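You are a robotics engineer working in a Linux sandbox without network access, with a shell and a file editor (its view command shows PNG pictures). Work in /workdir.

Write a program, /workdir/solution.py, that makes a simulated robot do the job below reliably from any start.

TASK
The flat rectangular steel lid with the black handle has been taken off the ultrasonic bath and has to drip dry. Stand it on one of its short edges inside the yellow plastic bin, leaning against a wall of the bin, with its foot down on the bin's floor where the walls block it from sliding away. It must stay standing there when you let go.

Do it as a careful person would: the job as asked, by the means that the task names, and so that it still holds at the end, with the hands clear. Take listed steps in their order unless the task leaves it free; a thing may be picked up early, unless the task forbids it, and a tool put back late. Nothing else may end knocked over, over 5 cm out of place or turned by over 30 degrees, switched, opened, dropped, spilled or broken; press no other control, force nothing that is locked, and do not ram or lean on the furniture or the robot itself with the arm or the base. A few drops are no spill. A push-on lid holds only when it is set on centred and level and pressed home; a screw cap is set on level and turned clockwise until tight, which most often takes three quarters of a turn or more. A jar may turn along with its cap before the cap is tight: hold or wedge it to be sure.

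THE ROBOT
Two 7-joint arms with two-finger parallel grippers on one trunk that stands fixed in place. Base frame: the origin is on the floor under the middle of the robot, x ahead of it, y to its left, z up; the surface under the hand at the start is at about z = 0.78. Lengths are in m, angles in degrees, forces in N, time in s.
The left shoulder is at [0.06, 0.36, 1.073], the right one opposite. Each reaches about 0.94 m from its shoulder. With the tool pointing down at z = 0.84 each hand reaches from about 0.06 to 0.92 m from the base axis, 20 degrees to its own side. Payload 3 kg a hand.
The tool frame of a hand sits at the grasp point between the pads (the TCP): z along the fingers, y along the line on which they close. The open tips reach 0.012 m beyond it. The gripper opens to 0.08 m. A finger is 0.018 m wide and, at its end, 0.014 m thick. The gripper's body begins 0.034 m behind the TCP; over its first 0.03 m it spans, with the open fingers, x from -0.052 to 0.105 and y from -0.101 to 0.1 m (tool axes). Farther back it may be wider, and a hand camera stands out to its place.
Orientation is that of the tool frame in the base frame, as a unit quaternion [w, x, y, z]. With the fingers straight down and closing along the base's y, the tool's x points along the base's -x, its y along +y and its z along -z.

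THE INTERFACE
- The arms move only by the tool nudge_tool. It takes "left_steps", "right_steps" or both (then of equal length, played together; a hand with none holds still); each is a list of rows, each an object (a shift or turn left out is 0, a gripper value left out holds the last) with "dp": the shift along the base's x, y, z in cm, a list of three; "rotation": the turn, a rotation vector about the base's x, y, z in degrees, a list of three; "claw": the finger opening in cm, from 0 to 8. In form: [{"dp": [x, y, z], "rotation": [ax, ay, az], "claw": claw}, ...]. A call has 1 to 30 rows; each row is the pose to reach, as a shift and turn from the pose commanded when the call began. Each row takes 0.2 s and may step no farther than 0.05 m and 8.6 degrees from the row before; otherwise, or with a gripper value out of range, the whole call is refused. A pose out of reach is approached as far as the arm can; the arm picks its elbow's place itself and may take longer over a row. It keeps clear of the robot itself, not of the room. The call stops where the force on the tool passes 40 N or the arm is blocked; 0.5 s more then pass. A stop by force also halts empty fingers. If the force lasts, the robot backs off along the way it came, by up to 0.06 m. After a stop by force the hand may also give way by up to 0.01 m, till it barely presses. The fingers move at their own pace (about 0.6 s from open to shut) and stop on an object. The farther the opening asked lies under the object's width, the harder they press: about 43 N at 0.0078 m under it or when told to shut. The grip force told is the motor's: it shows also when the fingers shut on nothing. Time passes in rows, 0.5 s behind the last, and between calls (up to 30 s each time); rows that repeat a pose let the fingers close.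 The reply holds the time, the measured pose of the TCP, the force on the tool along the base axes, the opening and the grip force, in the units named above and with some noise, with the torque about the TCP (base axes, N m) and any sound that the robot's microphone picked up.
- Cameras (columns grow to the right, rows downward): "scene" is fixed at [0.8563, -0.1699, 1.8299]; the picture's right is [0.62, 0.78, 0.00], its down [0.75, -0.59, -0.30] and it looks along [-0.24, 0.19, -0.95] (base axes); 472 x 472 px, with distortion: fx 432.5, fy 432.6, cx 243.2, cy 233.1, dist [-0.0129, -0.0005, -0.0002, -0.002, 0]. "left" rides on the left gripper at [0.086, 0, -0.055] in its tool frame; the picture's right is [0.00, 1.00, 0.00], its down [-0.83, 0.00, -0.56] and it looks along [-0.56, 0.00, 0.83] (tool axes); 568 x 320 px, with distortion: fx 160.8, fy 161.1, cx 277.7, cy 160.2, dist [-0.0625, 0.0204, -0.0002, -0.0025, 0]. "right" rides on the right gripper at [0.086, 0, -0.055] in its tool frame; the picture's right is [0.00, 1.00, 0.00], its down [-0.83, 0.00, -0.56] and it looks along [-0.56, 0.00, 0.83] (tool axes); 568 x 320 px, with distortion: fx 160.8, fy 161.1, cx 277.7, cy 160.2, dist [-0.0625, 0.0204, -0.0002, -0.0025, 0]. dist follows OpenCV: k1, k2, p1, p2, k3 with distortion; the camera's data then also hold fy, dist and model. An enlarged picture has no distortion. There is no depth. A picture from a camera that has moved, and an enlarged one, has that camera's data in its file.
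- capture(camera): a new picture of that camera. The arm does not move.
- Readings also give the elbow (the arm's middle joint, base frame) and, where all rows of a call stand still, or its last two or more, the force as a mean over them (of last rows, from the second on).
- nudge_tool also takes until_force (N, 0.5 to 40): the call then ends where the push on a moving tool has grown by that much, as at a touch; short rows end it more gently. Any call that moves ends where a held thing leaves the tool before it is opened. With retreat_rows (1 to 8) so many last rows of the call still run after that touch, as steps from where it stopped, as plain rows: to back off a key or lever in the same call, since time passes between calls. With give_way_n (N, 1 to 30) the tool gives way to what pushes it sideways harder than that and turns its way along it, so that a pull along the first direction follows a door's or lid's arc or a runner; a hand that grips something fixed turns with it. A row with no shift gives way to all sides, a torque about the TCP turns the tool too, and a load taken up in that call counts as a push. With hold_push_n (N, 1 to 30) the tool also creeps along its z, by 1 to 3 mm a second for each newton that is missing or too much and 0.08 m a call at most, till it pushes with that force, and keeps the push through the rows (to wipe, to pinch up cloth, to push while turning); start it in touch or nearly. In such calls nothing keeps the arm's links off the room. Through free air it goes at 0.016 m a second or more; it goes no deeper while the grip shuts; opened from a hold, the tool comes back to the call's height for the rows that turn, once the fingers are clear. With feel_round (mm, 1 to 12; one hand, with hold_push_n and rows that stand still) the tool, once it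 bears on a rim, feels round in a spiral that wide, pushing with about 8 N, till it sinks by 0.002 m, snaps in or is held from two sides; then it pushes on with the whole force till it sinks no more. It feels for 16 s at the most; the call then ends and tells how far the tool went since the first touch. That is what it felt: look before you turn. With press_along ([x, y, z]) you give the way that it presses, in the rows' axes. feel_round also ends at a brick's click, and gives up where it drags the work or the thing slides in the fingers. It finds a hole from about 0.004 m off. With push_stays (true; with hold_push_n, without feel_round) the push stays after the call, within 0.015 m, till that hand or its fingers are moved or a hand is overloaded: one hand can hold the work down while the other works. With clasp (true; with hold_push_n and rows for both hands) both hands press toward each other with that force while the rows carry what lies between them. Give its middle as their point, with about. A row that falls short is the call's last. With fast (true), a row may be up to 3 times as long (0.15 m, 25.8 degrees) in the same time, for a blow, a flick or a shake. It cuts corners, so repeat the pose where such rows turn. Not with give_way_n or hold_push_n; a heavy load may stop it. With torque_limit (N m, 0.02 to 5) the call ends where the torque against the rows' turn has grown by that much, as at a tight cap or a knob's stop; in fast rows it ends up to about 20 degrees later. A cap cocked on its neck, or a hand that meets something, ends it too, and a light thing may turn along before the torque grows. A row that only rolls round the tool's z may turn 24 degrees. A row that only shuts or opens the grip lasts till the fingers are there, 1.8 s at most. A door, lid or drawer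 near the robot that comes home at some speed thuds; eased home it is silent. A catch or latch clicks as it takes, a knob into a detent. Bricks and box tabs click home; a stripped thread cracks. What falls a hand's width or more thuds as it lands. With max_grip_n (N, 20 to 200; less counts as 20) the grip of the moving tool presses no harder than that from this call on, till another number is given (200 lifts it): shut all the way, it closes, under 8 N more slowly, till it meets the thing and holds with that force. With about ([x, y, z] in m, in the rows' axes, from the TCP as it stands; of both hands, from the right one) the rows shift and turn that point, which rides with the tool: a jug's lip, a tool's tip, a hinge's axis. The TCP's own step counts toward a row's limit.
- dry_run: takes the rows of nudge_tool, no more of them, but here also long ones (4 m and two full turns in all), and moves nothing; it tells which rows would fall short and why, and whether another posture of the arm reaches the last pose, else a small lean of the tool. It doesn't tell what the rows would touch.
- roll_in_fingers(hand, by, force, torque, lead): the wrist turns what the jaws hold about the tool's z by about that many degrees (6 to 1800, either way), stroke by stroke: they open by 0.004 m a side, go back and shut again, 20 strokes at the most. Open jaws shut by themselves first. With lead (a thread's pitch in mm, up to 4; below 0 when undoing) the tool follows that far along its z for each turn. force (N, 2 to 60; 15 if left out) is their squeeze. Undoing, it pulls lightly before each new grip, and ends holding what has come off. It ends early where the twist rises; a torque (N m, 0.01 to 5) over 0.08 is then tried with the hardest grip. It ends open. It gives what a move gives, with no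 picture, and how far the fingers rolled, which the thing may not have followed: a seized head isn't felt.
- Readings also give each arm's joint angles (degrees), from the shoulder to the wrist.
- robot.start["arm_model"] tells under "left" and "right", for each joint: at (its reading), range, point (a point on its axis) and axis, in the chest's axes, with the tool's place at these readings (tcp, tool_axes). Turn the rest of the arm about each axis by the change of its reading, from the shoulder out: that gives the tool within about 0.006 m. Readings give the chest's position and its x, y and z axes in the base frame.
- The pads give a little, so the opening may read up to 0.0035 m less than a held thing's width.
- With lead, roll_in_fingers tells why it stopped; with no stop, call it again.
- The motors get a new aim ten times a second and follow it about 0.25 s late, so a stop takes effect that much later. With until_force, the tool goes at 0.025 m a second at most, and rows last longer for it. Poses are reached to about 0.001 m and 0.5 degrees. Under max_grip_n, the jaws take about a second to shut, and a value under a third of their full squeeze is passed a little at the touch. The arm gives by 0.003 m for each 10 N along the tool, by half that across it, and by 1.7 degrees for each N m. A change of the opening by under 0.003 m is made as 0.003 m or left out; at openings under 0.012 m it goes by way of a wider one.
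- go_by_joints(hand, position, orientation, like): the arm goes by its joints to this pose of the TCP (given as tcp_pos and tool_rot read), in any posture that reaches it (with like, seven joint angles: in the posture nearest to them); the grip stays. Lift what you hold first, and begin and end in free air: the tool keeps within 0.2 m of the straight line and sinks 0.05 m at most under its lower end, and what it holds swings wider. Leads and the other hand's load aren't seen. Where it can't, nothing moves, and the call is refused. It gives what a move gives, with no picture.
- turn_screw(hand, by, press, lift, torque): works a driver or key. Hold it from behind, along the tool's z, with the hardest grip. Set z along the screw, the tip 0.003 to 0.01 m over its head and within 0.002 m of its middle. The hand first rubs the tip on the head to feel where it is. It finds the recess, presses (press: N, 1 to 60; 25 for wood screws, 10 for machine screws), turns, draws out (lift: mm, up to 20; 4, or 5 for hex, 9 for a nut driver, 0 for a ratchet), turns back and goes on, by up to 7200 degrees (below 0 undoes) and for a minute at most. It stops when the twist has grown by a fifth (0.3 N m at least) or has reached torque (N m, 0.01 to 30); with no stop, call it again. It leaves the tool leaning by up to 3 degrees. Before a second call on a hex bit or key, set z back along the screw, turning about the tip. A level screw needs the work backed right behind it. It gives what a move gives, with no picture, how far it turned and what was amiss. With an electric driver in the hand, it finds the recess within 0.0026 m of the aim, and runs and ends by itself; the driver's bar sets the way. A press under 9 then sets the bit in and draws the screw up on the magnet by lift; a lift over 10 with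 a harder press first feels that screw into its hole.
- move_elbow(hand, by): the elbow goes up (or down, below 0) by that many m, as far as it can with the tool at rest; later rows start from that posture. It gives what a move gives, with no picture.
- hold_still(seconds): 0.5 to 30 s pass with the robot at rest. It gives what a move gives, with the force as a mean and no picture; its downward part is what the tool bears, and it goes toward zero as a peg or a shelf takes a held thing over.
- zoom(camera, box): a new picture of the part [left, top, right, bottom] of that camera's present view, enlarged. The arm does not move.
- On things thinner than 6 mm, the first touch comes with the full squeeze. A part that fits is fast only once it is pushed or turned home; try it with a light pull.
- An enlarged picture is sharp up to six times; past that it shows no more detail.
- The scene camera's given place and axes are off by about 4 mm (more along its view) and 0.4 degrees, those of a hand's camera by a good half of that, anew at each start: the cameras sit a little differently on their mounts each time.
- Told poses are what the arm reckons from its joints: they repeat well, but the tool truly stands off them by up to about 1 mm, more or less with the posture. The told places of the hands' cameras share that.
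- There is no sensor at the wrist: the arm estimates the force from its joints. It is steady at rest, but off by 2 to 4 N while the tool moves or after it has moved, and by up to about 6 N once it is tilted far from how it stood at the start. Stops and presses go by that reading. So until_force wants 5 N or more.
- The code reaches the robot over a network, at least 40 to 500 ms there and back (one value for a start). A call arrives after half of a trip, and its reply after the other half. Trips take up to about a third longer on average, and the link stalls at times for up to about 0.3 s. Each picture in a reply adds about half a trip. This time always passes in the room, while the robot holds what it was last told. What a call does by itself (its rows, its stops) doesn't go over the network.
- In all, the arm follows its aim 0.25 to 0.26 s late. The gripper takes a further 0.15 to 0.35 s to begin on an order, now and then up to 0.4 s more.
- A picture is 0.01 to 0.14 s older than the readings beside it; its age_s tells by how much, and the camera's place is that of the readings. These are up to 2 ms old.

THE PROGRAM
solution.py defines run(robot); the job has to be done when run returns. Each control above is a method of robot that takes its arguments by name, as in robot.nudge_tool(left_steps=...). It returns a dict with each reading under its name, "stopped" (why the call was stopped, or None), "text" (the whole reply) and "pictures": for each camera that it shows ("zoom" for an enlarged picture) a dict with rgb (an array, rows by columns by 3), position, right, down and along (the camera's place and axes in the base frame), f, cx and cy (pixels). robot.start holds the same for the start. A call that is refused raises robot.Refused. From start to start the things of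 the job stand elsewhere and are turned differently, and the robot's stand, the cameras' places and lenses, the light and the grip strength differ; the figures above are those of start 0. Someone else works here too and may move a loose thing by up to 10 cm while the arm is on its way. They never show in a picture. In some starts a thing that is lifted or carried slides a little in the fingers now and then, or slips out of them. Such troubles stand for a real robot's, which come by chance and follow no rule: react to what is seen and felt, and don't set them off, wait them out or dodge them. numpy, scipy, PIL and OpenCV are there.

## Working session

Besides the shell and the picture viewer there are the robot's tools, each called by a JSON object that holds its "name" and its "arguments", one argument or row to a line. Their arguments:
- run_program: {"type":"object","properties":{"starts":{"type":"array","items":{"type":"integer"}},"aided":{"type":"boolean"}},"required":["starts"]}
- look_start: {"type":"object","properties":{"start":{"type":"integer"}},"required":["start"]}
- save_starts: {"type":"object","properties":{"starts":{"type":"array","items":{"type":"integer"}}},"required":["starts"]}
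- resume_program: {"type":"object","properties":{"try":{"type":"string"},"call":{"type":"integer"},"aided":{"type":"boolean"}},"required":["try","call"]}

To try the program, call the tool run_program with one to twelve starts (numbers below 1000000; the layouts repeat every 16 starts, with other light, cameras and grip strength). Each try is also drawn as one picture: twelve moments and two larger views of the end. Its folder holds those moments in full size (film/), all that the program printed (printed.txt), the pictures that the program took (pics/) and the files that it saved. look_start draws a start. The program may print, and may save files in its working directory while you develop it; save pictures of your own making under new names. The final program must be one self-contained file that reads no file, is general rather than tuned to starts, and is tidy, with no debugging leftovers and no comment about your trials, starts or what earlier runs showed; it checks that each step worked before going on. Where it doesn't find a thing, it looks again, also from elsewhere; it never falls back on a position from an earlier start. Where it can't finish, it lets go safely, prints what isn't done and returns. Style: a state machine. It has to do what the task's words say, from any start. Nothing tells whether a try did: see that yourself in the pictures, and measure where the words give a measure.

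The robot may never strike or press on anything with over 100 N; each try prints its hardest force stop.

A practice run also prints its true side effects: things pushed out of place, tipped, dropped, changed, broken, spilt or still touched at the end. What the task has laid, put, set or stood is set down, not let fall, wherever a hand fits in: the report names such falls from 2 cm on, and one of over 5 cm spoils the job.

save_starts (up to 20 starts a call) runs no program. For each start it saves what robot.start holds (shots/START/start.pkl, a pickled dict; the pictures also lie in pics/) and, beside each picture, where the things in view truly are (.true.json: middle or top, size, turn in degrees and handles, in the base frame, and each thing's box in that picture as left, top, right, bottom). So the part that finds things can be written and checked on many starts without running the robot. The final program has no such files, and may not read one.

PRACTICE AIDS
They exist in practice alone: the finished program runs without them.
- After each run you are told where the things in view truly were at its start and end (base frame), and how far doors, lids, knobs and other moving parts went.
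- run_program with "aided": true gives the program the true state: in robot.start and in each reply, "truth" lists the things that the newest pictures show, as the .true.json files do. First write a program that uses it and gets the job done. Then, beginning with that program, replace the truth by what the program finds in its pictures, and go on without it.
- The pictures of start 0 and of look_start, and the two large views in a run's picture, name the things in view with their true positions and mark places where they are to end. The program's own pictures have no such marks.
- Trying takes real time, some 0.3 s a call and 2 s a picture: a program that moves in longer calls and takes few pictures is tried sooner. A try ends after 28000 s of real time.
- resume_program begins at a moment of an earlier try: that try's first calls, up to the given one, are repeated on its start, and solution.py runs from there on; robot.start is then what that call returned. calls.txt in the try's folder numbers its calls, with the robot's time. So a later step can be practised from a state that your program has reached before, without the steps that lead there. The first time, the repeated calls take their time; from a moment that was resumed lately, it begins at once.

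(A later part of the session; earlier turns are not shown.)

```bash
cd /workdir; cat src/d_view.py src/e_fit.py
```

```text
# ---------------------------------------------------------------- pictures

# correction: what to add to a camera's told place; metres, radians: how far it may still be off
Mount = namedtuple("Mount", "correction metres radians")


class View:
    """A picture with its camera, and the balls (x, y, z, radius) of the arms that may hide things in it."""

    def __init__(self, camera, picture, balls, mount):
        self.camera, self.mount = camera, mount
        self.position = np.array(picture["position"], float) + mount.correction
        self.axes = np.array([picture["right"], picture["down"], picture["along"]], float)
        self.focal = np.array([picture["f"], picture.get("fy", picture["f"])], float)
        self.centre = np.array([picture["cx"], picture["cy"]], float) - 0.5
        self.dist = np.array(picture.get("dist", np.zeros(5)), float)
        self.size = np.array(picture["rgb"].shape[1::-1])
        self.balls = balls[np.linalg.norm(balls[:, :3] - self.position, axis=1) > balls[:, 3] + 0.012]
        rgb = cv2.GaussianBlur(np.asarray(picture["rgb"], np.float32), (0, 0), 0.9)
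        self.light = np.log(rgb.mean(axis=2) + 12)
        self.yellow = (np.minimum(rgb[..., 0], 1.15 * rgb[..., 1]) - rgb[..., 2]) / (rgb.max(axis=2) + 20)

    def doubt(self, point):
        """How far off a thing at this point may seem, given how the camera sits on its mount."""
        return np.hypot(self.mount.metres, self.mount.radians * np.linalg.norm(point - self.position))

    def project(self, points):
        local = (points - self.position) @ self.axes.T
        x, y = np.moveaxis(np.clip(local[..., :2] / np.maximum(local[..., 2:], 1e-3), -4, 4), -1, 0)
        k1, k2, p1, p2, k3 = self.dist
        r2 = x * x + y * y
        gain = 1 + r2 * (k1 + r2 * (k2 + r2 * k3))
        return self.centre + self.focal * np.stack([x * gain + 2 * p1 * x * y + p2 * (r2 + 2 * x * x),
                                                    y * gain + p1 * (r2 + 2 * y * y) + 2 * p2 * x * y], axis=-1)

    def rays(self, pixels):
        flat = (np.reshape(pixels, (-1, 1, 2)) - self.centre) / self.focal
        flat = cv2.undistortPoints(flat, np.eye(3), self.dist).reshape(-1, 2)
        return unit(np.column_stack([flat, np.ones(len(flat))]) @ self.axes)

    def at_height(self, rays, height):
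        return self.position + rays * ((height - self.position[2]) / np.minimum(rays[..., 2], -1e-3))[..., None]

    def sample(self, image, pixels):
        return ndimage.map_coordinates(image, [pixels[..., 1], pixels[..., 0]], order=1, mode="nearest")

    def frames(self, points):
        pixels = self.project(points)
        return ((points - self.position) @ self.axes[2] > 0.02) & np.all((pixels > 3) & (pixels < self.size - 4), axis=-1)

    def sees(self, points):
        """Which points lie in the picture and not behind an arm."""
        rays = points - self.position
        length = np.linalg.norm(rays, axis=-1, keepdims=True)
        centres = self.balls[:, :3] - self.position
        along = (rays / length) @ centres.T
        hidden = (along > 0) & (along < length) & (dot(centres, centres) - along ** 2 < self.balls[:, 3] ** 2)
        return self.frames(points) & ~hidden.any(axis=-1)

    def crossing(self, points, frame, axis, level):
        """Where the lines of sight to the points pass a plane of the frame, and whether they do."""
        back = inverse(frame)
        ends, eye = apply(back, points), apply(back, self.position[None])[0]
        part = (level - eye[axis]) / (ends[..., axis] - eye[axis] + 1e-12)
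        return eye + part[..., None] * (ends - eye), (part > 0) & (part < 1)

    def behind_lid(self, points, lid, margin=0.006):
        hidden = np.zeros(points.shape[:-1], bool)
        for face in (1, -1):
            spot, passes = self.crossing(points, lid, 2, face * (LID_HALF[2] + margin / 4))
            hidden |= passes & np.all(np.abs(spot[..., :2]) < LID_HALF[:2] + margin, axis=-1)
        return hidden

    def behind_bin(self, points, bin_pose):
        hidden = np.zeros(points.shape[:-1], bool)
        for axis, sign in product((0, 1), (1, -1)):
            spot, passes = self.crossing(points, bin_pose, axis, sign * BIN_RIM_HALF[axis])
            top = BIN_LIP if (axis, sign) == (1, -1) else BIN_HEIGHT
            hidden |= passes & (np.abs(spot[..., 1 - axis]) < BIN_RIM_HALF[1 - axis]) & (spot[..., 2] < top + 0.003)
        return hidden

    def box(self, points):
        """The part of the picture round these points, or None if there is too little of it."""
        pixels = self.project(points)
        low = np.clip(pixels.min(axis=0), 0, self.size).astype(int)
        high = np.clip(pixels.max(axis=0), 0, self.size).astype(int)
        return [*map(int, low), *map(int, high)] if (high - low).min() > 24 else None


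class Bench:
    """The bench from above: where its front edge runs, and how far it is to the nearest other thing."""

    CELL = 0.004
    LOW, HIGH = np.array([0.40, -0.70]), np.array([1.20, 0.70])

    def __init__(self, view, bin_pose, lid):
        x, y = np.meshgrid(*map(np.arange, self.LOW, self.HIGH, [self.CELL] * 2), indexing="ij")
        points = np.stack([x, y, np.full(x.shape, BENCH_Z)], axis=-1)
        seen = view.sees(points) & ~view.behind_lid(points, lid)
        seen &= ~view.behind_bin(points, bin_pose)
        seen &= box_distance(apply(inverse(bin_pose), points)[..., :2], BIN_RIM_HALF) > 0
        seen = ndimage.binary_erosion(seen, iterations=4)
        light = view.sample(view.light, view.project(points))
        step = np.abs(ndimage.gaussian_filter(light, (0.8, 3), order=(1, 0)))
        line = (np.minimum(step, 0.02) * seen).sum(axis=1) / (seen.sum(axis=1) + 30)
        front = x[:, 0] < min(bin_pose[0, 3], lid[0, 3]) - 0.02
        self.edge = x[np.argmax(ndimage.uniform_filter1d(line, 3) * front), 0]
        things = (ndimage.gaussian_gradient_magnitude(light, 1) > 0.09) & seen & (x > self.edge + 0.02)
        things = ndimage.binary_opening(ndimage.binary_closing(things, iterations=3))
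        tall = things & (x > self.edge + LOW_DEPTH)
        self.maps = np.stack([ndimage.distance_transform_edt(~marked) * self.CELL if marked.any() else np.ones(x.shape)
                              for marked in (things, tall)], axis=-1)

    def distances(self, points):
        """Level distances to the nearest thing, and to the nearest one that may be tall."""
        cells = np.clip(np.rint((points[..., :2] - self.LOW) / self.CELL).astype(int), 0,
                        np.array(self.maps.shape[:2]) - 1)
        return np.moveaxis(self.maps[cells[..., 0], cells[..., 1]], -1, 0)

    def gap(self, points):
        anything, tall = self.distances(points)
        return np.minimum(np.hypot(anything, np.maximum(points[..., 2] - LOW_THINGS_Z, 0)), tall)

# ---------------------------------------------------------------- finding the bin and the lid

# Points along edges of a thing as one camera sees them; out points across the edge, off the thing.
# part names what they belong to, and contrast how they show: "yellow", "dark" or "any".
Edges = namedtuple("Edges", "part contrast points along out")
# match: for each part, the share of its points in sight that lie on an edge of the picture
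# offsets: for each camera, how far from the fitted pose the thing seems to it
Fit = namedtuple("Fit", "pose match offsets")

# How far a fit may move a frame: along its x, y, z in m and about them in radians.
ON_BENCH = np.array([0.03, 0.03, 1e-5, 1e-5, 1e-5, 0.3])
IN_FINGERS = np.array([0.012, 0.0015, 0.012, 0.025, 0.15, 0.025])
ANYWHERE = np.array([0.02, 0.02, 0.02, 0.2, 0.2, 0.2])

# How the lid may have moved in the tool's frame.
SMALL_SLIPS = [turn(Y, angle) for angle in (6, -6, 13, -13)] + [shift(0.012), shift(-0.012), shift(z=0.012)]
LARGE_SLIPS = [turn(Y, angle) for angle in (21, -21, 30, -30)] + [shift(0.026), shift(-0.026)]

ON_EDGE = 0.0018               # m
# The change from pixel to pixel at which an edge counts half.
FAINT = {"yellow": 0.02, "dark": 0.033, "any": 0.008}


def along_line(first, last, count):
    parts = (np.arange(count)[:, None] + 1) / (count + 1)
    return first + parts * (last - first), np.tile(unit(last - first), (count, 1))


def bin_edge_table():
    """The bin's edges: points, directions, and the normals of the two faces that meet there."""
    rows = []
    for axis, sign in product((0, 1), (1, -1)):
        normal, sideways = sign * np.eye(3)[axis], np.eye(3)[1 - axis]
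        rim, base = np.append(BIN_RIM_HALF, 0), np.append(BIN_BASE_HALF, 0)
        top = BIN_LIP if (axis, sign) == (1, -1) else BIN_HEIGHT
        wall = unit(normal - Z * (rim - base)[axis] / BIN_HEIGHT)
        count = 14 if axis == 0 else 9
        for half, height, face in ((base + (rim - base) * top / BIN_HEIGHT, top, Z), (base, 0, -Z)):
            points, along = along_line(half * (normal - sideways) + height * Z,
                                       half * (normal + sideways) + height * Z, count)
            rows += [(p, a, wall, face) for p, a in zip(points, along)]
        if axis == 0:
            for end in (Y, -Y):
                points, along = along_line(base * (normal + end), rim * (normal + end) + BIN_HEIGHT * Z, 6)
                rows += [(p, a, wall, end) for p, a in zip(points, along)]
    return [np.array(column) for column in zip(*rows)]


def handle_curve():
    """Points and directions along the middle of the handle."""
    bar = along_line(np.array([-BAR_HALF + 0.004, 0, BAR_HEIGHT]), np.array([BAR_HALF - 0.004, 0, BAR_HEIGHT]), 11)
    points, along = list(bar[0]), list(bar[1])
    for end in (1, -1):
        for angle in np.radians([30, 60, 90]):
            spoke = np.array([end * np.sin(angle), 0, np.cos(angle)])
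            points.append(np.array([end * (BAR_HALF - BAR_BEND), 0, BAR_HEIGHT - BAR_BEND]) + BAR_BEND * spoke)
            along.append(np.cross(spoke, Y))
        points.append(np.array([end * BAR_HALF, 0, 0.009]))
        along.append(Z)
    return np.array(points), np.array(along)


def plate_edge_table():
    """The plate's edges: points, directions, and the normals of the two faces that meet there."""
    half, rows = LID_HALF - LID_BEVEL, []
    for axis, count in enumerate((13, 9, 1)):
        direction, first, second = np.roll(np.eye(3), -axis, axis=0)
        for one, other in product((first, -first), (second, -second)):
            points, along = along_line(half * (one + other - direction), half * (one + other + direction), count)
            rows += [(p, a, one, other) for p, a in zip(points, along)]
    return [np.array(column) for column in zip(*rows)]


BIN_EDGES, PLATE_EDGES = bin_edge_table(), plate_edge_table()
HANDLE_POINTS, HANDLE_ALONG = handle_curve()
PLATE_RIM = np.array([(x, y, 0) for x, y in product(np.linspace(-1, 1, 9), np.linspace(-1, 1, 7))
                      if max(abs(x), abs(y)) == 1]) * LID_HALF
PLATE_FACE = np.array([(x, y, 1) for x, y in product(np.linspace(-0.88, 0.88, 13), np.linspace(-0.8, 0.8, 9))
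                       if max(abs(x), abs(y)) > 0.55]) * LID_HALF


def rotate(pose, vectors):
    return vectors @ np.swapaxes(pose[..., :3, :3], -1, -2)


def bin_outline(view, poses):
    """For one pose or many: edge points, directions, ways out, and which lie on the outline."""
    points = apply(poses, BIN_EDGES[0])
    along, first, second = (rotate(poses, vectors) for vectors in BIN_EDGES[1:])
    sight = view.position - points
    out = unit(np.cross(along, sight))
    out *= np.sign(dot(out, first + second))[..., None]
    return points, along, out, dot(first, sight) * dot(second, sight) < 0


def bin_edges(view, pose, lid):
    points, along, out, keep = bin_outline(view, pose)
    keep &= view.sees(points)
    if lid is not None:
        keep &= ~view.behind_lid(points, lid)
    sides = np.abs(BIN_EDGES[1][:, 1]) > 0.5
    return [Edges(part, "yellow", points[keep], along[keep], out[keep])
            for part, keep in (("sides", keep & sides), ("ends", keep & ~sides))]


def plate_edges(eye):
    """The plate's edges that show from this point, in the lid's frame."""
    points, along, first, second = PLATE_EDGES
    sight = unit(eye - points)
    out = np.cross(along, sight)
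    shows = (np.maximum(dot(first, sight), dot(second, sight)) > 0.1) & (np.linalg.norm(out, axis=1) > 0.25)
    sides = np.abs(along[:, 0]) > 0.5
    return [Edges(part, "any", points[keep], along[keep], unit(out[keep]))
            for part, keep in (("sides", shows & sides), ("ends", shows & ~sides))]


def handle_edges(eye):
    """The outline of the handle from this point, in the lid's frame: its flanks and its two ends."""
    sight = unit(eye - HANDLE_POINTS)
    out = np.cross(HANDLE_ALONG, sight)
    keep = np.linalg.norm(out, axis=1) > 0.5
    out = np.concatenate([unit(out[keep]), -unit(out[keep])])
    flanks = np.tile(HANDLE_POINTS[keep], (2, 1)) + BAR_RADIUS * out
    tips, ways = [], []
    for end in (X, -X):
        way = unit(end - sight[5] * (end @ sight[5]))
        last = np.argmax(-sight @ way / (sight @ sight[5]))
        for aside in (-0.5, 0.0, 0.5):
            ways.append(unit(way - sight[last] * (way @ sight[last]) + aside * np.cross(way, sight[last])))
            tips.append(HANDLE_POINTS[last] + BAR_RADIUS * ways[-1])
    tips, ways = np.array(tips), np.array(ways)
    return [Edges("handle", "dark", flanks, np.tile(HANDLE_ALONG[keep], (2, 1)), out),
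            Edges("ends", "dark", tips, 0.3 * unit(np.cross(ways, eye - tips)), ways)]


def lid_edges(view, pose, bin_pose):
    eye = apply(inverse(pose), view.position[None])[0]
    edges = []
    for part, contrast, points, along, out in plate_edges(eye) + handle_edges(eye):
        points = apply(pose, points)
        keep = view.sees(points)
        if contrast == "dark":
            keep &= ~view.behind_lid(points, pose, 0.0)
        if bin_pose is not None:
            keep &= ~view.behind_bin(points, bin_pose)
        edges.append(Edges(part, contrast, points[keep], rotate(pose, along)[keep], rotate(pose, out)[keep]))
    return edges


def edge_marks(view, edges, reach):
    """Search the picture across each edge point.

    Gives the offsets in m and the strengths of the likeliest edges, and the size of a pixel there.
    """
    pixels = view.project(edges.points)
    across = (view.project(edges.points + 1e-4 * edges.out) - pixels) / 1e-4
    lengthwise = (view.project(edges.points + 1e-4 * edges.along) - pixels) / 1e-4
    offsets = np.linspace(-reach, reach, 2 * int(reach / 0.0005) + 1)
    spread = np.linspace(-1, 1, 7) * (0.002 if edges.contrast == "dark" else 0.005)
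    spots = (pixels[:, None, None] + offsets[:, None, None] * across[:, None, None]
             + spread[:, None] * lengthwise[:, None, None])
    profile = view.sample(view.yellow if edges.contrast == "yellow" else view.light, spots).mean(axis=2)
    pixel = 1 / np.linalg.norm(across, axis=1)
    width = max(np.median(pixel) / 0.0005, 1.0)
    rise = ndimage.gaussian_filter1d(profile, 0.6 * width, axis=1, order=1, mode="nearest") * width
    rise = {"yellow": -rise, "dark": rise, "any": np.abs(rise)}[edges.contrast] / FAINT[edges.contrast]
    peaks = np.where((rise == ndimage.maximum_filter1d(rise, 5, axis=1)) & (rise > 0), rise, 0)
    peaks[:, [0, -1]] = 0
    best = np.argsort(-peaks, axis=1)[:, :4]
    peaks = np.take_along_axis(peaks, best, axis=1)
    return offsets[best], peaks ** 2 / (1 + peaks ** 2) * np.sqrt(peaks / (peaks[:, :1] + 1e-9)), pixel


def moved(pose, change):
    step = shift(*change[:3])
    step[:3, :3] = Rotation.from_rotvec(change[3:6]).as_matrix()
    return pose @ step


def fit_edges(views, edges_of, pose, freedom, reaches=(0.016, 0.008, 0.005)):
    """Move a frame till a thing's edges lie on edges of the pictures; each camera may be a little off."""
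    freedom = np.concatenate([freedom, np.repeat([view.doubt(pose[:3, 3]) for view in views], 3)])
    total, match = np.zeros(len(freedom)), {}
    for reach in reaches:
        found = []
        for index, view in enumerate(views):
            seeming = shift(*total[6:].reshape(-1, 3)[index]) @ pose
            for edges in edges_of(view, seeming):
                if len(edges.points):
                    out = edges.out @ pose[:3, :3]
                    slopes = np.hstack([out, np.cross(apply(inverse(seeming), edges.points), out),
                                        np.kron(np.eye(len(views))[index], edges.out)])
                    found.append((np.full(len(out), edges.part), slopes, *edge_marks(view, edges, reach)))
        if not found:
            return Fit(pose, {}, {})
        parts, slopes, offsets, strengths, pixel = map(np.concatenate, zip(*found))
        change = np.zeros(len(freedom))
        for blur in np.geomspace(reach / 2, max(reach / 6, 0.001), 8):
            weights = strengths * np.exp(-0.5 * ((offsets - (slopes @ change)[:, None]) / blur) ** 2)
            weights /= (weights.sum(axis=1, keepdims=True) + 0.15) * (0.002 ** 2 + pixel[:, None] ** 2)
            change = np.linalg.solve(slopes.T @ (weights.sum(axis=1)[:, None] * slopes) + np.diag(freedom ** -2.0),
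                                     slopes.T @ dot(weights, offsets) - total / freedom ** 2)
        pose, total = moved(pose, change), total + change
        near = np.abs(offsets - (slopes @ change)[:, None]) < ON_EDGE + 0.7 * pixel[:, None]
        hits = (strengths * near).max(axis=1)
        match = {part: (hits[parts == part].sum() + 1) / ((parts == part).sum() + 2) * len(hits) / (len(hits) + 4)
                 for part in set(parts)}
    return Fit(pose, match, dict(zip((view.camera for view in views), total[6:].reshape(-1, 3))))


def score(fit):
    """From 0 to 1; a thing scores well only if all its parts in sight do."""
    return np.prod(list(fit.match.values())) ** (1 / len(fit.match)) if fit.match else 0.0


def plainness(views, lid, bin_pose):
    """The share of the plate's face in sight that shows no edges, as it should."""
    points = apply(lid, PLATE_FACE)
    around = points[:, None] + 0.005 * rotate(lid, np.array([X, -X, Y, -Y]))
    plain = [np.ptp(view.sample(view.light, view.project(around)), axis=1)[view.sees(points) & ~view.behind_bin(points, bin_pose)]
             < 0.12 for view in views]
    return np.mean(np.concatenate([[False], *plain]))


def fit_bin(views, pose, lid=None):
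    return fit_edges(views, lambda view, pose: bin_edges(view, pose, lid), pose, ON_BENCH)


def fit_lid(views, pose, freedom, bin_pose=None):
    return fit_edges(views, lambda view, pose: lid_edges(view, pose, bin_pose), pose, freedom)


def fit_lying_lid(views, pose, bin_pose):
    """The lid where it lies: flat on the bench, unless another pose fits clearly better."""
    free = fit_lid(views, pose, ANYWHERE, bin_pose)
    flat = fit_lid(views, laid_flat(free.pose), ON_BENCH, bin_pose)
    return flat if score(flat) > score(free) - 0.06 else free


def fit_held_lid(views, tool, hold, bin_pose):
    """The lid in the fingers, where it may have slid or swung about the line on which they close."""
    lid = inverse(hold)

    def fit_from(slip):
        return fit_edges(views, lambda view, pose: lid_edges(view, pose @ lid, bin_pose), tool @ slip, IN_FINGERS)

    unmoved = fit_from(np.eye(4))
    best = max(map(fit_from, SMALL_SLIPS), key=score)
    if max(score(best), score(unmoved)) < 0.65:
        best = max(best, *map(fit_from, LARGE_SLIPS), key=score)
    best = unmoved if score(unmoved) > score(best) - 0.03 else best
    return best._replace(pose=best.pose @ lid)


def within_reach(points):
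    return (np.abs(points[..., 0] - 0.80) < 0.32) & (np.abs(points[..., 1]) < 0.62)


def search_bin(view):
    """The best fit of the bin to the large yellow patches of a picture, or None."""
    labels, count = ndimage.label(ndimage.binary_opening(view.yellow > 0.28, iterations=2))
    sizes = ndimage.sum_labels(np.ones(labels.shape), labels, np.arange(1, count + 1))
    fits = []
    for label in np.argsort(-sizes)[:3] + 1:
        middle = view.at_height(view.rays(np.argwhere(labels == label).mean(axis=0)[::-1]), BENCH_Z + 0.07)[0]
        area = sizes[label - 1] * np.sum((middle - view.position) ** 2) / view.focal.prod()
        if area < 0.006 or not within_reach(middle):
            continue
        steps = np.arange(-0.048, 0.049, 0.012)
        places = np.array([shift(middle[0] + x, middle[1] + y, BENCH_Z) for x, y in product(steps, steps)])
        poses = (places[:, None] @ np.array([turn(Z, yaw) for yaw in range(0, 360, 6)])).reshape(-1, 4, 4)
        points, _, out, outline = bin_outline(view, poses)
        inner, outer = (view.sample(view.yellow, view.project(points + way * 0.008 * out)) > 0.28 for way in (-1, 1))
        cover = (outline & inner & ~outer).sum(axis=1) / outline.sum(axis=1)
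        for pose in poses[np.argsort(-cover)[:4]]:
            fits += [fit_bin([view], pose), fit_bin([view], pose @ END_FOR_END)]
    return max(fits, key=score, default=None)


def dark_bars(view):
    """Rays to the two ends of each dark streak that could be the handle."""
    depth = (view.position[2] - BENCH_Z) / max(-view.axes[2, 2], 0.5)
    size = int(0.014 * view.focal[0] / depth) * 2 + 5
    hollow = cv2.morphologyEx(view.light, cv2.MORPH_BLACKHAT, cv2.getStructuringElement(cv2.MORPH_ELLIPSE, (size, size)))
    bars = []
    for level in (0.3, 0.55):
        labels, _ = ndimage.label(hollow > level, np.ones((3, 3)))
        for label, part in enumerate(ndimage.find_objects(labels), 1):
            pixels = (np.argwhere(labels[part] == label) + [part[0].start, part[1].start])[:, ::-1].astype(float)
            if len(pixels) < 20:
                continue
            middle = pixels.mean(axis=0)
            axis = np.linalg.eigh(np.cov(pixels.T))[1][:, 1]
            extent = (pixels - middle) @ axis
            rays = view.rays(middle + np.outer([extent.min(), extent.max()], axis))
            ends = view.at_height(rays, BENCH_Z + 0.05)
            if 0.04 < np.linalg.norm(ends[1] - ends[0]) < 0.14 and within_reach(ends).all() and view.sees(ends).any():
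                bars.append(rays)
    return bars


def lids_under_bar(view, rays, heights, pitches, rolls):
    """Poses of the lid that would show its handle's bar along these rays."""
    heights, pitches, rolls = (part.ravel()[:, None] for part in np.meshgrid(heights, np.radians(pitches), np.radians(rolls)))
    middle = view.at_height(unit(rays.sum(axis=0))[None], heights[:, 0])
    normal = unit(np.cross(*rays))
    level = unit(np.cross(normal, Z))
    x = np.cos(pitches) * level + np.sin(pitches) * np.cross(level, normal)
    y = unit(np.cross(Z, x))
    y = np.cos(rolls) * y + np.sin(rolls) * np.cross(x, y)
    poses = np.tile(np.eye(4), (len(x), 1, 1))
    poses[:, :3] = np.stack([x, y, np.cross(x, y), middle - (BAR_HEIGHT - 0.002) * np.cross(x, y)], axis=-1)
    return poses


def lid_likeness(views, poses):
    """A quick score for many poses: a dark handle on a lighter ground, and edges round the plate."""
    likeness, count = np.zeros(len(poses)), np.full(len(poses), 0.3)
    handle = apply(poses, HANDLE_POINTS)
    rim = apply(poses, PLATE_RIM)
    for view in views:
        out = unit(np.cross(rotate(poses, HANDLE_ALONG), view.position - handle))
        light = [view.sample(view.light, view.project(handle + way * out)) for way in (0, 0.011, -0.011)]
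        dark = np.clip(np.minimum(light[1], light[2]) - light[0], 0, 0.6).mean(axis=1) / 0.6
        steep = ndimage.maximum_filter(ndimage.gaussian_gradient_magnitude(view.light, 1), 3)
        edged = np.minimum(view.sample(steep, view.project(rim)) / 0.03, 1).mean(axis=1)
        seen = view.sees(handle[:, 5]) & (dot(poses[:, :3, 2], view.position - poses[:, :3, 3]) > 0)
        likeness += seen * (dark + 0.7 * edged)
        count += seen
    return likeness / count


def search_flat_lid(view, bin_pose):
    """The best fit of the lid lying on the bench, or None."""
    height = BENCH_Z + LID_HALF[2] + BAR_HEIGHT - 0.002
    poses = [lids_under_bar(view, rays, [height], [0], [0])[0] for rays in dark_bars(view)]
    best = np.argsort(-lid_likeness([view], np.array(poses)))[:6] if poses else []
    return max((fit_lid([view], poses[i], ON_BENCH, bin_pose) for i in best), key=score, default=None)


def search_standing_lid(views, bin_pose):
    """The best fit of the lid leaning in the bin."""
    poses = [leaning_way(bin_pose @ shift(y=y), side)[-1] for side, y in product((0, 180), (-0.02, 0.0, 0.02))]
    return max((fit_lid(views, pose, ANYWHERE, bin_pose) for pose in poses), key=score)


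def search_tilted_lid(views, bin_pose):
    """The best fit of the lid lying anyhow with its handle in sight, or None."""
    guesses = []
    for view in views:
        for rays in dark_bars(view):
            poses = lids_under_bar(view, rays, np.arange(0.80, 0.97, 0.01), np.arange(-60, 61, 10), np.arange(-60, 61, 12))
            lowest = apply(poses, LID_POINTS)[..., 2].min(axis=1)
            poses = poses[(lowest > BENCH_Z - 0.012) & (lowest < BENCH_Z + BIN_HEIGHT + 0.012)]
            scores = lid_likeness(views, poses)
            guesses += [(scores[i], poses[i]) for i in np.argsort(-scores)[:6]]
    guesses.sort(key=lambda guess: -guess[0])
    return max((fit_lid(views, pose, ANYWHERE, bin_pose) for _, pose in guesses[:18]), key=score, default=None)


def bin_guesses(views, last):
    """Poses at which the bin may stand, the cheapest to find first."""
    if last is not None:
        yield last
    yield from (fit.pose for fit in map(search_bin, views) if fit)


def lid_guesses(views, bin_pose):
    """Poses at which the lid may lie, the cheapest to find first."""
    yield from (fit.pose for fit in (search_flat_lid(view, bin_pose) for view in views) if fit)
    yield search_standing_lid(views, bin_pose).pose
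    yield from (fit.pose for fit in [search_tilted_lid(views, bin_pose)] if fit)
```

```bash
cd /workdir; cat src/f_robot.py src/g_job.py; cat dev/harness.py dev/summ.py dev/ed.py dev/force_drop.py
```

```text
# ---------------------------------------------------------------- the robot's hands and eyes

class Trouble(Exception):
    """A step did not go as it should."""


# The longest shift and turn of one row.
Pace = namedtuple("Pace", "metres degrees")
FREE, LOADED, CAREFUL, GENTLE = Pace(0.035, 6), Pace(0.025, 5), Pace(0.015, 3), Pace(0.005, 1.5)

CAMERAS = ("scene", *HANDS)
CLEAR_Z = 1.08                 # a hand rises this high before it goes home
TOUCH = 10                     # N
PRESS_DOWN = {"hold_push_n": 10, "press_along": [0, 0, -1]}


class Hands:
    """Moves the arms and keeps their latest readings."""

    def __init__(self, robot):
        self.robot, self.readings = robot, robot.start
        self.arms = {hand: Arm(robot.start, hand) for hand in HANDS}

    def tool(self, hand):
        w, x, y, z = self.readings[f"{hand}_tool_rot"]
        pose = shift(*self.readings[f"{hand}_tcp_pos"])
        pose[:3, :3] = Rotation.from_quat([x, y, z, w]).as_matrix()
        return pose

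    def joints(self):
        return {hand: np.radians(self.readings[f"{hand}_joint angles"]) for hand in HANDS}

    def holds(self, hand):
        return 0.003 < self.readings[f"{hand}_width"] < 0.012

    def is_at(self, hand, goal, metres=0.006, degrees=3):
        distance, angle = apart(self.tool(hand), goal)
        return distance < metres and angle < degrees

    def balls(self):
        """Balls (x, y, z, radius) that cover both arms."""
        found = []
        for hand, joints in self.joints().items():
            fingers = finger_balls(self.readings[f"{hand}_width"])
            found.append(np.column_stack([self.arms[hand].balls(joints[None])[0], BALL_RADII]))
            found.append(np.column_stack([apply(self.tool(hand), fingers[:, :3]), fingers[:, 3]]))
        return np.concatenate(found)

    def wait(self, seconds):
        self.readings = self.robot.hold_still(seconds=seconds)

    def fingers(self, hand, opening):
        self.readings = self.robot.nudge_tool(**{f"{hand}_steps": [{"claw": 100 * opening}] * 2})

    def press(self, hand):
        self.readings = self.robot.nudge_tool(**{f"{hand}_steps": [{}] * 6}, **PRESS_DOWN)

    def drive(self, hand, goal, pace, **options):
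        """A straight move that starts and ends softly."""
        tool = self.tool(hand)
        distance, angle = apart(tool, goal)
        count = min(int(max(distance / pace.metres, angle / pace.degrees)) + 2, 30)
        speeds = np.minimum(np.minimum(np.arange(count), np.arange(count)[::-1]) + 1, 3)
        way, swing = 100 * (goal - tool)[:3, 3], np.degrees(turn_between(tool, goal))
        rows = [{"dp": (part * way).tolist(), "rotation": (part * swing).tolist()}
                for part in np.cumsum(speeds) / speeds.sum()]
        self.readings = self.robot.nudge_tool(**{f"{hand}_steps": rows}, **options)

    def check_arrival(self, hand, goal):
        if self.readings["stopped"] or not self.is_at(hand, goal):
            raise Trouble(f"the {hand} hand did not arrive: {self.readings['stopped'] or 'out of reach'}")

    def move(self, hand, goal, pace, **options):
        """A straight move that has to arrive."""
        self.drive(hand, goal, pace, **options)
        self.check_arrival(hand, goal)

    def swing(self, hand, goal, posture=None):
        """Go through free air by the joints, which fixes the arm's posture at the end."""
        if posture is None:
            posture = self.arms[hand].swing(self.joints()[hand], goal[None]).joints[0]
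        x, y, z, w = Rotation.from_matrix(goal[:3, :3]).as_quat().tolist()
        try:
            self.readings = self.robot.go_by_joints(hand=hand, position=goal[:3, 3].tolist(), orientation=[w, x, y, z],
                                                    like=np.degrees(posture).tolist())
        except self.robot.Refused:
            self.drive(hand, goal, FREE)
        self.check_arrival(hand, goal)

    def go_home(self, hand):
        arm = self.arms[hand]
        if np.degrees(np.abs(self.joints()[hand] - arm.rest)).max() > 8:
            self.swing(hand, arm.parked, arm.rest)

    def withdraw(self, hand):
        """Draw an empty hand back along its fingers, up, and out of the way."""
        if not self.is_at(hand, self.arms[hand].parked, 0.05, 20):
            self.drive(hand, self.tool(hand) @ STAND_OFF, CAREFUL)
            if self.tool(hand)[2, 3] < CLEAR_Z - 0.02:
                self.drive(hand, shift(z=CLEAR_Z - self.tool(hand)[2, 3]) @ self.tool(hand), FREE)
        self.go_home(hand)


class Eyes:
    """Takes pictures, and learns from the hands' cameras how far the scene camera is off."""

    def __init__(self, robot, hands):
        self.robot, self.hands = robot, hands
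        self.mounts = {"scene": Mount(np.zeros(3), 0.004, 0.007), **dict.fromkeys(HANDS, Mount(np.zeros(3), 0.0018, 0.005))}
        self.first_views = {camera: self.view(camera, robot.start["pictures"][camera]) for camera in CAMERAS}
        self.first_tools = {hand: hands.tool(hand) for hand in HANDS}

    def view(self, camera, picture):
        return View(camera, picture, self.hands.balls(), self.mounts[camera])

    def whole(self, camera):
        return self.view(camera, self.robot.capture(camera=camera)["pictures"][camera])

    def close_ups(self, points):
        """From each camera that has these points before it, the part of its picture round them."""
        views = []
        for camera, first in self.first_views.items():
            back = self.first_tools[camera] @ inverse(self.hands.tool(camera)) if camera in HANDS else np.eye(4)
            box = first.box(apply(back, points))
            if box and np.max(np.subtract(box[2:], box[:2]) / first.size) > 0.75:
                views.append(self.whole(camera))
            elif box:
                views.append(self.view(camera, self.robot.zoom(camera=camera, box=box)["pictures"]["zoom"]))
        return views

    def calibrate(self, fit):
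        correction = self.mounts["scene"].correction - fit.offsets.get("scene", 0.0)
        self.mounts["scene"] = Mount(correction, 0.0025, 0.002)


# ---------------------------------------------------------------- the job

# Shifts of the hands from their places of rest, to look from elsewhere.
LOOKOUTS = ({}, {"left": shift(0.08, -0.10, -0.05), "right": shift(0.08, 0.16, -0.03)},
            {"left": shift(0.02, 0.06, 0.03), "right": shift(-0.08, -0.17, 0.03)})
HANDLE_OPENING, PLATE_OPENING = 0.032, 0.055
LIKELY, SURE_HOLD, SURE_BIN, SURE_LID = 0.42, 0.50, 0.55, 0.62     # scores of a fit
PLAUSIBLE, CONVINCING = 0.50, 0.68                                 # the lid's score times its plainness
MOST_RETRIES = 2               # with the lid in a hand, before it is laid back
MOST_SETBACKS = 14             # in all

CORNERS = np.array(list(product((-1, 1), repeat=3)))


def round_lid(lid):
    return apply(lid, CORNERS * (LID_HALF + 0.02))


def round_bin(bin_pose):
    return apply(bin_pose, CORNERS * np.append(BIN_RIM_HALF + 0.015, BIN_HEIGHT / 2) + BIN_HEIGHT / 2 * Z)


def lies_flat(lid):
    return lid[2, 3] < BENCH_Z + 0.008


def stands_in_bin(lid, bin_pose):
    """Does the lid lean, with a short edge on the bin's floor and close to a wall?"""
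    foot = apply(inverse(bin_pose) @ lid, LID_POINTS[:3] if slope(lid) > 0 else LID_POINTS[-3:])
    return (abs(slope(lid)) > REST_SLOPE - 6 and np.all(np.abs(foot[:, 2] - BIN_FLOOR) < 0.014)
            and np.all(np.abs(np.abs(foot[:, 0]) - BIN_INSIDE) < 0.02) and np.all(np.abs(foot[:, 1]) < BIN_RIM_HALF[1] + 0.005))


class Job:
    """The state machine.  Each state does one step, checks it, and returns the next state or None."""

    def __init__(self, robot):
        self.hands = Hands(robot)
        self.eyes = Eyes(robot, self.hands)
        self.bin = self.lid = self.bench = self.plan = self.side = None
        self.lay_down = None                   # where the lid last lay flat on the bench
        self.holder = self.hold = None         # the hand that has the lid, and its tool in the lid's frame
        self.setbacks = self.retries = 0

    # States

    def survey(self):
        """Find the bin and the lid, from elsewhere if need be."""
        for lookout in LOOKOUTS:
            self.all_home()
            for hand, step in lookout.items():
                self.hands.drive(hand, step @ self.hands.tool(hand), FREE)
            if self.find_both():
                break
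        else:
            raise Trouble("the bin and the lid are not both in sight")
        self.all_home()
        return self.finish if stands_in_bin(self.lid, self.bin) else self.choose

    def choose(self):
        """Choose the hands' parts, their grips and the wall to lean on."""
        if self.setbacks > MOST_SETBACKS:
            return self.give_up
        self.plan = self.planner().whole_job(self.lid)
        if self.plan is None:
            return self.fetch
        self.lid, self.retries = self.plan.lid, 0
        return self.grasp

    def fetch(self):
        """Pull a lid that lies too far for a grip nearer, with the fingertips on its plate."""
        drag = self.planner().dragging(self.lid) if lies_flat(self.lid) else None
        if drag is None:
            raise Trouble("the arms cannot get the lid from where it lies")
        self.hands.fingers(drag.hand, 0.0)
        self.hands.swing(drag.hand, drag.first @ STAND_OFF)
        self.measure_lying_lid()
        self.hands.drive(drag.hand, drag.first, CAREFUL, until_force=TOUCH)
        self.hands.press(drag.hand)
        self.hands.drive(drag.hand, shift(*(drag.last - drag.first)[:3, 3]) @ self.hands.tool(drag.hand), GENTLE, **PRESS_DOWN)
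        self.hands.withdraw(drag.hand)
        self.setbacks += 1
        return self.survey

    def grasp(self):
        """Take the lid by its handle, looking on the way whether it is still there."""
        hand, grip = self.plan.giver, self.plan.grip
        self.hands.fingers(hand, HANDLE_OPENING)
        self.hands.swing(hand, self.lid @ grip @ STAND_OFF)
        self.eyes.calibrate(self.measure_lying_lid())
        self.hands.move(hand, self.lid @ grip @ STAND_OFF, CAREFUL)
        self.hands.move(hand, self.lid @ grip, CAREFUL, until_force=TOUCH)
        self.measure_lying_lid()
        if not self.hands.is_at(hand, self.lid @ grip, 0.009, 8):
            raise Trouble("the handle is not between the fingers")
        self.take(hand, grip)
        return self.lift

    def lift(self):
        self.bear(lifted(self.lid, self.bin), CAREFUL)
        self.bear(self.plan.meeting, LOADED)
        return self.hand_over

    def hand_over(self):
        self.pass_to(OTHER[self.plan.giver], self.plan.pinch, PLATE_OPENING)
        return self.carry

    def carry(self):
        """Find the bin once more and bring the lid over it."""
        views = [self.eyes.whole(camera) for camera in CAMERAS]
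        if not self.find_bin(views, self.held_lid()):
            raise Trouble("the bin is not in sight")
        self.side = self.planner().best_side(self.holder, self.hold)
        if self.side is None:
            return self.put_back
        self.bear(leaning_way(self.bin, self.side)[0], LOADED)
        return self.lower

    def lower(self):
        """Set the foot on the bin's floor at the far wall, measuring the lid and the bin before each move."""
        for stage, pace in ((0, CAREFUL), (1, CAREFUL), (2, GENTLE)):
            self.measure_over_bin()
            self.bear(leaning_way(self.bin, self.side)[stage], pace, until_force=TOUCH)
        self.measure_over_bin()
        if not stands_in_bin(self.held_lid(), self.bin):
            raise Trouble("the lid's foot is not on the bin's floor")
        return self.release

    def release(self):
        self.lid = self.held_lid()
        self.let_go(PLATE_OPENING)
        return self.check

    def check(self):
        """See that the lid stands by itself."""
        self.hands.wait(2)
        views = self.eyes.close_ups(np.concatenate([round_lid(self.lid), round_bin(self.bin)]))
        lid, bin_fit = fit_lid(views, self.lid, ANYWHERE, self.bin), fit_bin(views, self.bin, self.lid)
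        stands = score(lid) > SURE_LID and score(bin_fit) > SURE_BIN and stands_in_bin(lid.pose, bin_fit.pose)
        return self.finish if stands else self.survey

    def finish(self):
        print("Done: the lid stands in the bin.")

    def recover(self):
        """Clear the empty hands away, then go on from where the lid now is."""
        self.hands.wait(1)
        if self.holder and not self.hands.holds(self.holder):
            self.holder = None
        for hand in HANDS:
            if hand != self.holder:
                if self.hands.readings[f"{hand}_width"] < HANDLE_OPENING / 2:
                    self.hands.fingers(hand, HANDLE_OPENING)
                self.hands.withdraw(hand)
        if self.holder is None:
            return self.give_up if self.setbacks > MOST_SETBACKS else self.survey
        self.bear(raised(self.held_lid()), CAREFUL)
        self.bear(self.plan.meeting, LOADED)
        self.retries += 1
        if self.retries > MOST_RETRIES or self.setbacks > MOST_SETBACKS:
            return self.put_back
        return self.hand_over if self.holder == self.plan.giver else self.carry

    def put_back(self):
        """Lay the lid flat on the bench again, to start afresh."""
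        if self.holder != self.plan.giver:
            self.pass_to(self.plan.giver, self.plan.grip, HANDLE_OPENING)
        spots = np.array([self.lay_down, self.lay_down @ END_FOR_END])
        ways = self.planner().travel(self.holder, self.hands.joints()[self.holder], [spots @ self.hold])
        spot = spots[ways.cost.argmin()]
        self.bear(raised(spot), LOADED)
        self.put_down()
        self.setbacks += 1
        return self.survey

    def give_up(self):
        if self.holder:
            self.put_down()
        print("Not done: the lid does not stand in the bin.")

    def after(self, state, trouble):
        """The state that follows on a trouble."""
        print(f"Setback in {state.__name__}: {trouble}")
        self.setbacks += 3 if state in (self.survey, self.fetch) else 1
        if state == self.give_up:
            return print("Not done: the lid does not stand in the bin.")
        return self.give_up if self.setbacks > MOST_SETBACKS + 2 else self.recover

    # Looking

    def planner(self):
        return Planner(self.hands.arms, self.hands.joints(), self.bin, self.bench)

    def held_lid(self):
        return self.hands.tool(self.holder) @ inverse(self.hold)

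    def find_bin(self, views, lid=None, least=SURE_BIN):
        for guess in bin_guesses(views, self.bin):
            fit = max((fit_bin(views, pose, lid) for pose in (guess, guess @ END_FOR_END)), key=score)
            if score(fit) > least:
                self.bin = fit.pose
                return True
        return False

    def find_lid(self, views):
        """Look closely at each place where the lid may be, and take the most convincing one."""
        best, lid = PLAUSIBLE, None
        for guess in lid_guesses(views, self.bin):
            rough = fit_lying_lid(views, guess, self.bin)
            if score(rough) * plainness(views, rough.pose, self.bin) > LIKELY:
                close_ups = self.eyes.close_ups(round_lid(rough.pose))
                fit = fit_lying_lid(close_ups, rough.pose, self.bin)
                belief = score(fit) * plainness(close_ups, fit.pose, self.bin)
                if score(fit) > SURE_LID and belief > best:
                    best, lid = belief, fit.pose
            if best > CONVINCING:
                break
        self.lid = lid
        return lid is not None

    def find_both(self):
        views = [self.eyes.whole(camera) for camera in CAMERAS]
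        if not (self.find_bin(views, least=LIKELY) and self.find_lid(views) and self.find_bin(views, self.lid)):
            return False
        self.bench = Bench(views[0], self.bin, self.lid)
        if self.lay_down is None or lies_flat(self.lid):
            self.lay_down = laid_flat(self.lid)
        return True

    def measure_lying_lid(self):
        fit = fit_lying_lid(self.eyes.close_ups(round_lid(self.lid)), self.lid, self.bin)
        if score(fit) < SURE_LID:
            raise Trouble("the lid is no longer where it lay")
        self.lid = fit.pose
        return fit

    def measure_hold(self, views):
        tool = self.hands.tool(self.holder)
        fit = fit_held_lid(views, tool, self.hold, self.bin)
        if score(fit) < SURE_HOLD:
            raise Trouble("the lid is not seen in the fingers")
        self.hold = inverse(fit.pose) @ tool

    def measure_over_bin(self):
        views = self.eyes.close_ups(np.concatenate([round_lid(self.held_lid()), round_bin(self.bin)]))
        self.measure_hold(views)
        fit = fit_bin(views, self.bin, self.held_lid())
        if score(fit) < SURE_BIN:
            raise Trouble("the bin is no longer where it stood")
        self.bin = fit.pose

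    # Handling

    def all_home(self):
        for hand in HANDS:
            self.hands.go_home(hand)

    def take(self, hand, hold):
        self.hands.fingers(hand, 0.0)
        if not self.hands.holds(hand):
            raise Trouble(f"the {hand} hand did not get hold of the lid")
        self.holder, self.hold = hand, hold

    def bear(self, lid, pace, **options):
        """Move the held lid to a pose."""
        self.hands.move(self.holder, lid @ self.hold, pace, **options)
        if not self.hands.holds(self.holder):
            raise Trouble("the lid has slipped out")

    def pass_to(self, hand, hold, opening):
        """The free hand takes the lid; only then the other lets go and leaves."""
        giver = self.holder
        self.hands.fingers(hand, opening)
        self.measure_hold(self.eyes.close_ups(round_lid(self.held_lid())))
        self.hands.swing(hand, self.held_lid() @ hold @ STAND_OFF)
        self.measure_hold(self.eyes.close_ups(round_lid(self.held_lid())))
        self.hands.move(hand, self.held_lid() @ hold @ STAND_OFF, CAREFUL)
        self.hands.move(hand, self.held_lid() @ hold, CAREFUL, until_force=TOUCH)
        self.take(hand, hold)
        self.hands.fingers(giver, HANDLE_OPENING)
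        self.hands.withdraw(giver)
        if not self.hands.holds(hand):
            raise Trouble("the lid has slipped out")

    def put_down(self):
        """Lower the held lid till it touches, and leave it there."""
        height = apply(self.held_lid(), LID_POINTS)[:, 2].min() - BENCH_Z
        self.hands.drive(self.holder, shift(z=-height - 0.002) @ self.hands.tool(self.holder), CAREFUL, until_force=TOUCH)
        self.let_go(HANDLE_OPENING)

    def let_go(self, opening):
        hand, self.holder = self.holder, None
        self.hands.fingers(hand, opening)
        self.hands.withdraw(hand)


def run(robot):
    job = Job(robot)
    state = job.survey
    while state:
        try:
            state = state()
        except (Trouble, robot.Refused) as trouble:
            state = job.after(state, trouble)


# ======== dev harness
import pickle, sys, time, traceback
class Proxy:
    def __init__(s,robot):
        s._r=robot; s.start=robot.start; s.Refused=robot.Refused; s.log=[('start',{},robot.start)]; s.T={}; s.cases=[]; s.upd(robot.start); s.clock=0
    def upd(s,r):
        t=r.get('truth')
        if t:
            for o in (t['things'] if isinstance(t,dict) else t): s.T[o['name']]=o
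    def __getattr__(s,name):
        def f(**kw):
            r=getattr(s._r,name)(**kw); s.log.append((name,kw,r)); s.upd(r)
            if 'clock' in r:
                s.clock=r['clock']
                extra=[l for l in r['text'].split('\n') if l.strip() and not l.startswith(('left','right','clock','chest','stop','hardest'))]
                hs=[h for h in HANDS if h+'_steps' in kw or kw.get('hand')==h]
                print(f'  #{len(s.log)-1} {name} t={s.clock}',*[f"{h} n={len(kw.get(h+'_steps',[]))} p={r[h+'_tcp_pos']} F={r[h+'_force']} w={r[h+'_width']} g={r[h+'_grasp_force']} q={np.round(r[h+'_joint angles']).astype(int).tolist()}" for h in hs],('like '+str(np.round(np.subtract(r[kw['hand']+'_joint angles'],kw['like'])).astype(int).tolist()) if 'like' in kw else ''),f"ey={r['left_elbow'][1]:.3f}" if 'left' in hs else '',r['stopped'] or '',*extra)
            return r
        return f
def _instrument(P):
    G=globals(); np.set_printoptions(precision=1,suppress=True,linewidth=200)
    def wrap(name,thing):
        f=G[name]
        def g(views,*a,**k):
            if G.get('_depth'): return f(views,*a,**k)
            G['_depth']=1
            try: r=f(views,*a,**k)
            finally: G['_depth']=0
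            T=P.T.get(thing); e=''
            if len(views)>1: P.cases.append(dict(name=name,n=len(P.log)-1,views=[(v.camera,v.index,v.balls,tuple(v.mount)) for v in views],args=a,pose=r.pose,T=dict(P.T)))
            if T:
                c=apply(r.pose,np.array([[0,0,.0125 if thing=='bath lid' else .0625]]))[0]
                e=f"ERR {1000*(c-T['centre'])} {(heading(r.pose)-T['yaw']+90)%180-90:.1f}"
            d=''
            if name=='fit_held_lid':
                c=inverse(a[0])@r.pose@a[1]; d=f'slid {1000*c[:3,3]} {np.degrees(turn_between(np.eye(4),c))}'
            if len(views)>1: print(f"    #{len(P.log)-1} {name} {''.join(v.camera[0] for v in views)} {score(r):.2f}",'/'.join(f'{r.match[k]:.2f}' for k in sorted(r.match)),np.round(r.pose[:3,3],3).tolist(),f'hd {heading(r.pose):.0f} sl {slope(r.pose):.1f}',d,e)
            return r
        G[name]=g
    for n in ('fit_lying_lid','fit_held_lid','fit_lid'): wrap(n,'bath lid')
    wrap('fit_bin','parts bin')
    f0=Eyes.view
    def view(self,camera,picture):
        v=f0(self,camera,picture); v.index=len(P.log)-1; return v
    Eyes.view=view
    def st(name):
        f=getattr(Job,name)
        def g(self):
            print('STATE',name); t=time.process_time(); r=f(self)
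            if name=='choose' and self.plan:
                p=self.plan; print(f"  PLAN {p.giver} cost {p.cost:.2f} gripz {np.round(p.grip[:3,2],2).tolist()} meet {np.round(p.meeting[:3,3],2).tolist()} yaw {heading(p.meeting):.0f} pinch {np.round(p.pinch[:2,3],3).tolist()} dir {np.round(p.pinch[:2,2],2).tolist()} edge {self.bench.edge:.3f} cpu {time.process_time()-t:.1f}")
            return r
        g.__name__=name; setattr(Job,name,g)
    for n in 'survey choose fetch grasp lift hand_over carry lower release check recover put_back give_up'.split(): st(n)
_run=run
def run(robot):
    real=sys.stdout; sys.stdout=out=open('out.txt','w',buffering=1)
    P=Proxy(robot); _instrument(P)
    try: _run(P)
    except Exception: traceback.print_exc(file=out)
    finally:
        sys.stdout=real; out.close(); pickle.dump(P.log,open('log.pkl','wb')); pickle.dump(P.cases,open('cases.pkl','wb'))
        print(*[l.strip()[:90] for l in open('out.txt') if l.startswith(('Setback','Done','Not done','Traceback'))],sep=' | ')
import sys,glob,re
for d in sorted(glob.glob('/workdir/runs/'+sys.argv[1])):
    t=open(d+'/out.txt').read(); L=t.split('\n')
    ey=max(map(float,re.findall(r'ey=([\d.]+)',t)))
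    def sc(name): 
        v=[float(x) for x in re.findall(name+r' \w+ ([\d.]+)',t)]; return v
    st=None; S={}
    for l in L:
        if l.startswith('STATE'): st=l.split()[1]
        m=re.search(r'(fit_\w+) \w+ ([\d.]+)',l)
        if m and st not in('survey','carry'): S.setdefault(m[1][4:8],[]).append(float(m[2]))
    slid=[np for np in re.findall(r'slid \[([^\]]*)\] \[([^\]]*)\]',t)]
    ms=max([max(abs(float(x)) for x in a.split()) for a,b in slid],default=0); mr=max([max(abs(float(x)) for x in b.split()) for a,b in slid],default=0)
    F=max(sum(float(x)**2 for x in f.split(','))**.5 for f in re.findall(r'F=\[([^\]]*)\]',t))
    g=re.findall(r'w=0.00[5-9]\d* g=([\d.]+)',t)
    print(d.split('/')[-1],f'ey {ey:.3f} F {F:.0f} g {g[0] if g else None} slid {ms:.0f}mm {mr:.0f}deg',{k:min(v) for k,v in S.items()},re.findall(r'PLAN (\w)\w+ cost ([\d.]+)',t),'LEANT' if 'leant' in t else '','STOP' if 'force stop' in t else '','FETCH' if 'fetch' in t else '')
def sub(f,a,b):
    f='/workdir/src/'+f if not f.startswith('dev/') else '/workdir/'+f
    s=open(f).read(); assert s.count(a)==1,(f,s.count(a),a); open(f,'w').write(s.replace(a,b))
def between(f,a,b,new):
    f='/workdir/src/'+f
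    s=open(f).read(); i=s.index(a); j=s.index(b,i); open(f,'w').write(s[:i]+new+s[j:])

_carry=Job.carry; _n=[0]
def carry(self):
    _n[0]+=1
    if _n[0]>1: return _carry(self)
    parts=PARTS; k=int(round(self.hands.robot.start['left_tcp_pos'][0]*1e4))
    part=parts[k%len(parts)]
    side=self.planner().best_side(self.holder,self.hold)
    self.bear(blend(self.held_lid(),leaning_way(self.bin,side)[0],part),LOADED)
    self.hands.fingers(self.holder,0.04); self.hands.wait(1); self.hands.fingers(self.holder,0.0)
    raise Trouble(f'injected drop at {part}')
Job.carry=carry
```

```bash
cd /workdir; cat src/*.py dev/harness.py > solution.py; python -c "import solution"; awk 'length>120{print FILENAME": "FNR": "length}' src/*.py; python -m pyflakes --version 2>&1 | head -1
```

```text
src/b_arm.py: 78: 125
src/c_plan.py: 119: 121
src/d_view.py: 50: 122
src/e_fit.py: 221: 130
src/e_fit.py: 285: 121
src/e_fit.py: 305: 126
src/e_fit.py: 353: 123
src/f_robot.py: 111: 124
src/g_job.py: 33: 128
src/g_job.py: 82: 127
src/g_job.py: 290: 122
python3.13: No module named pyflakes
```

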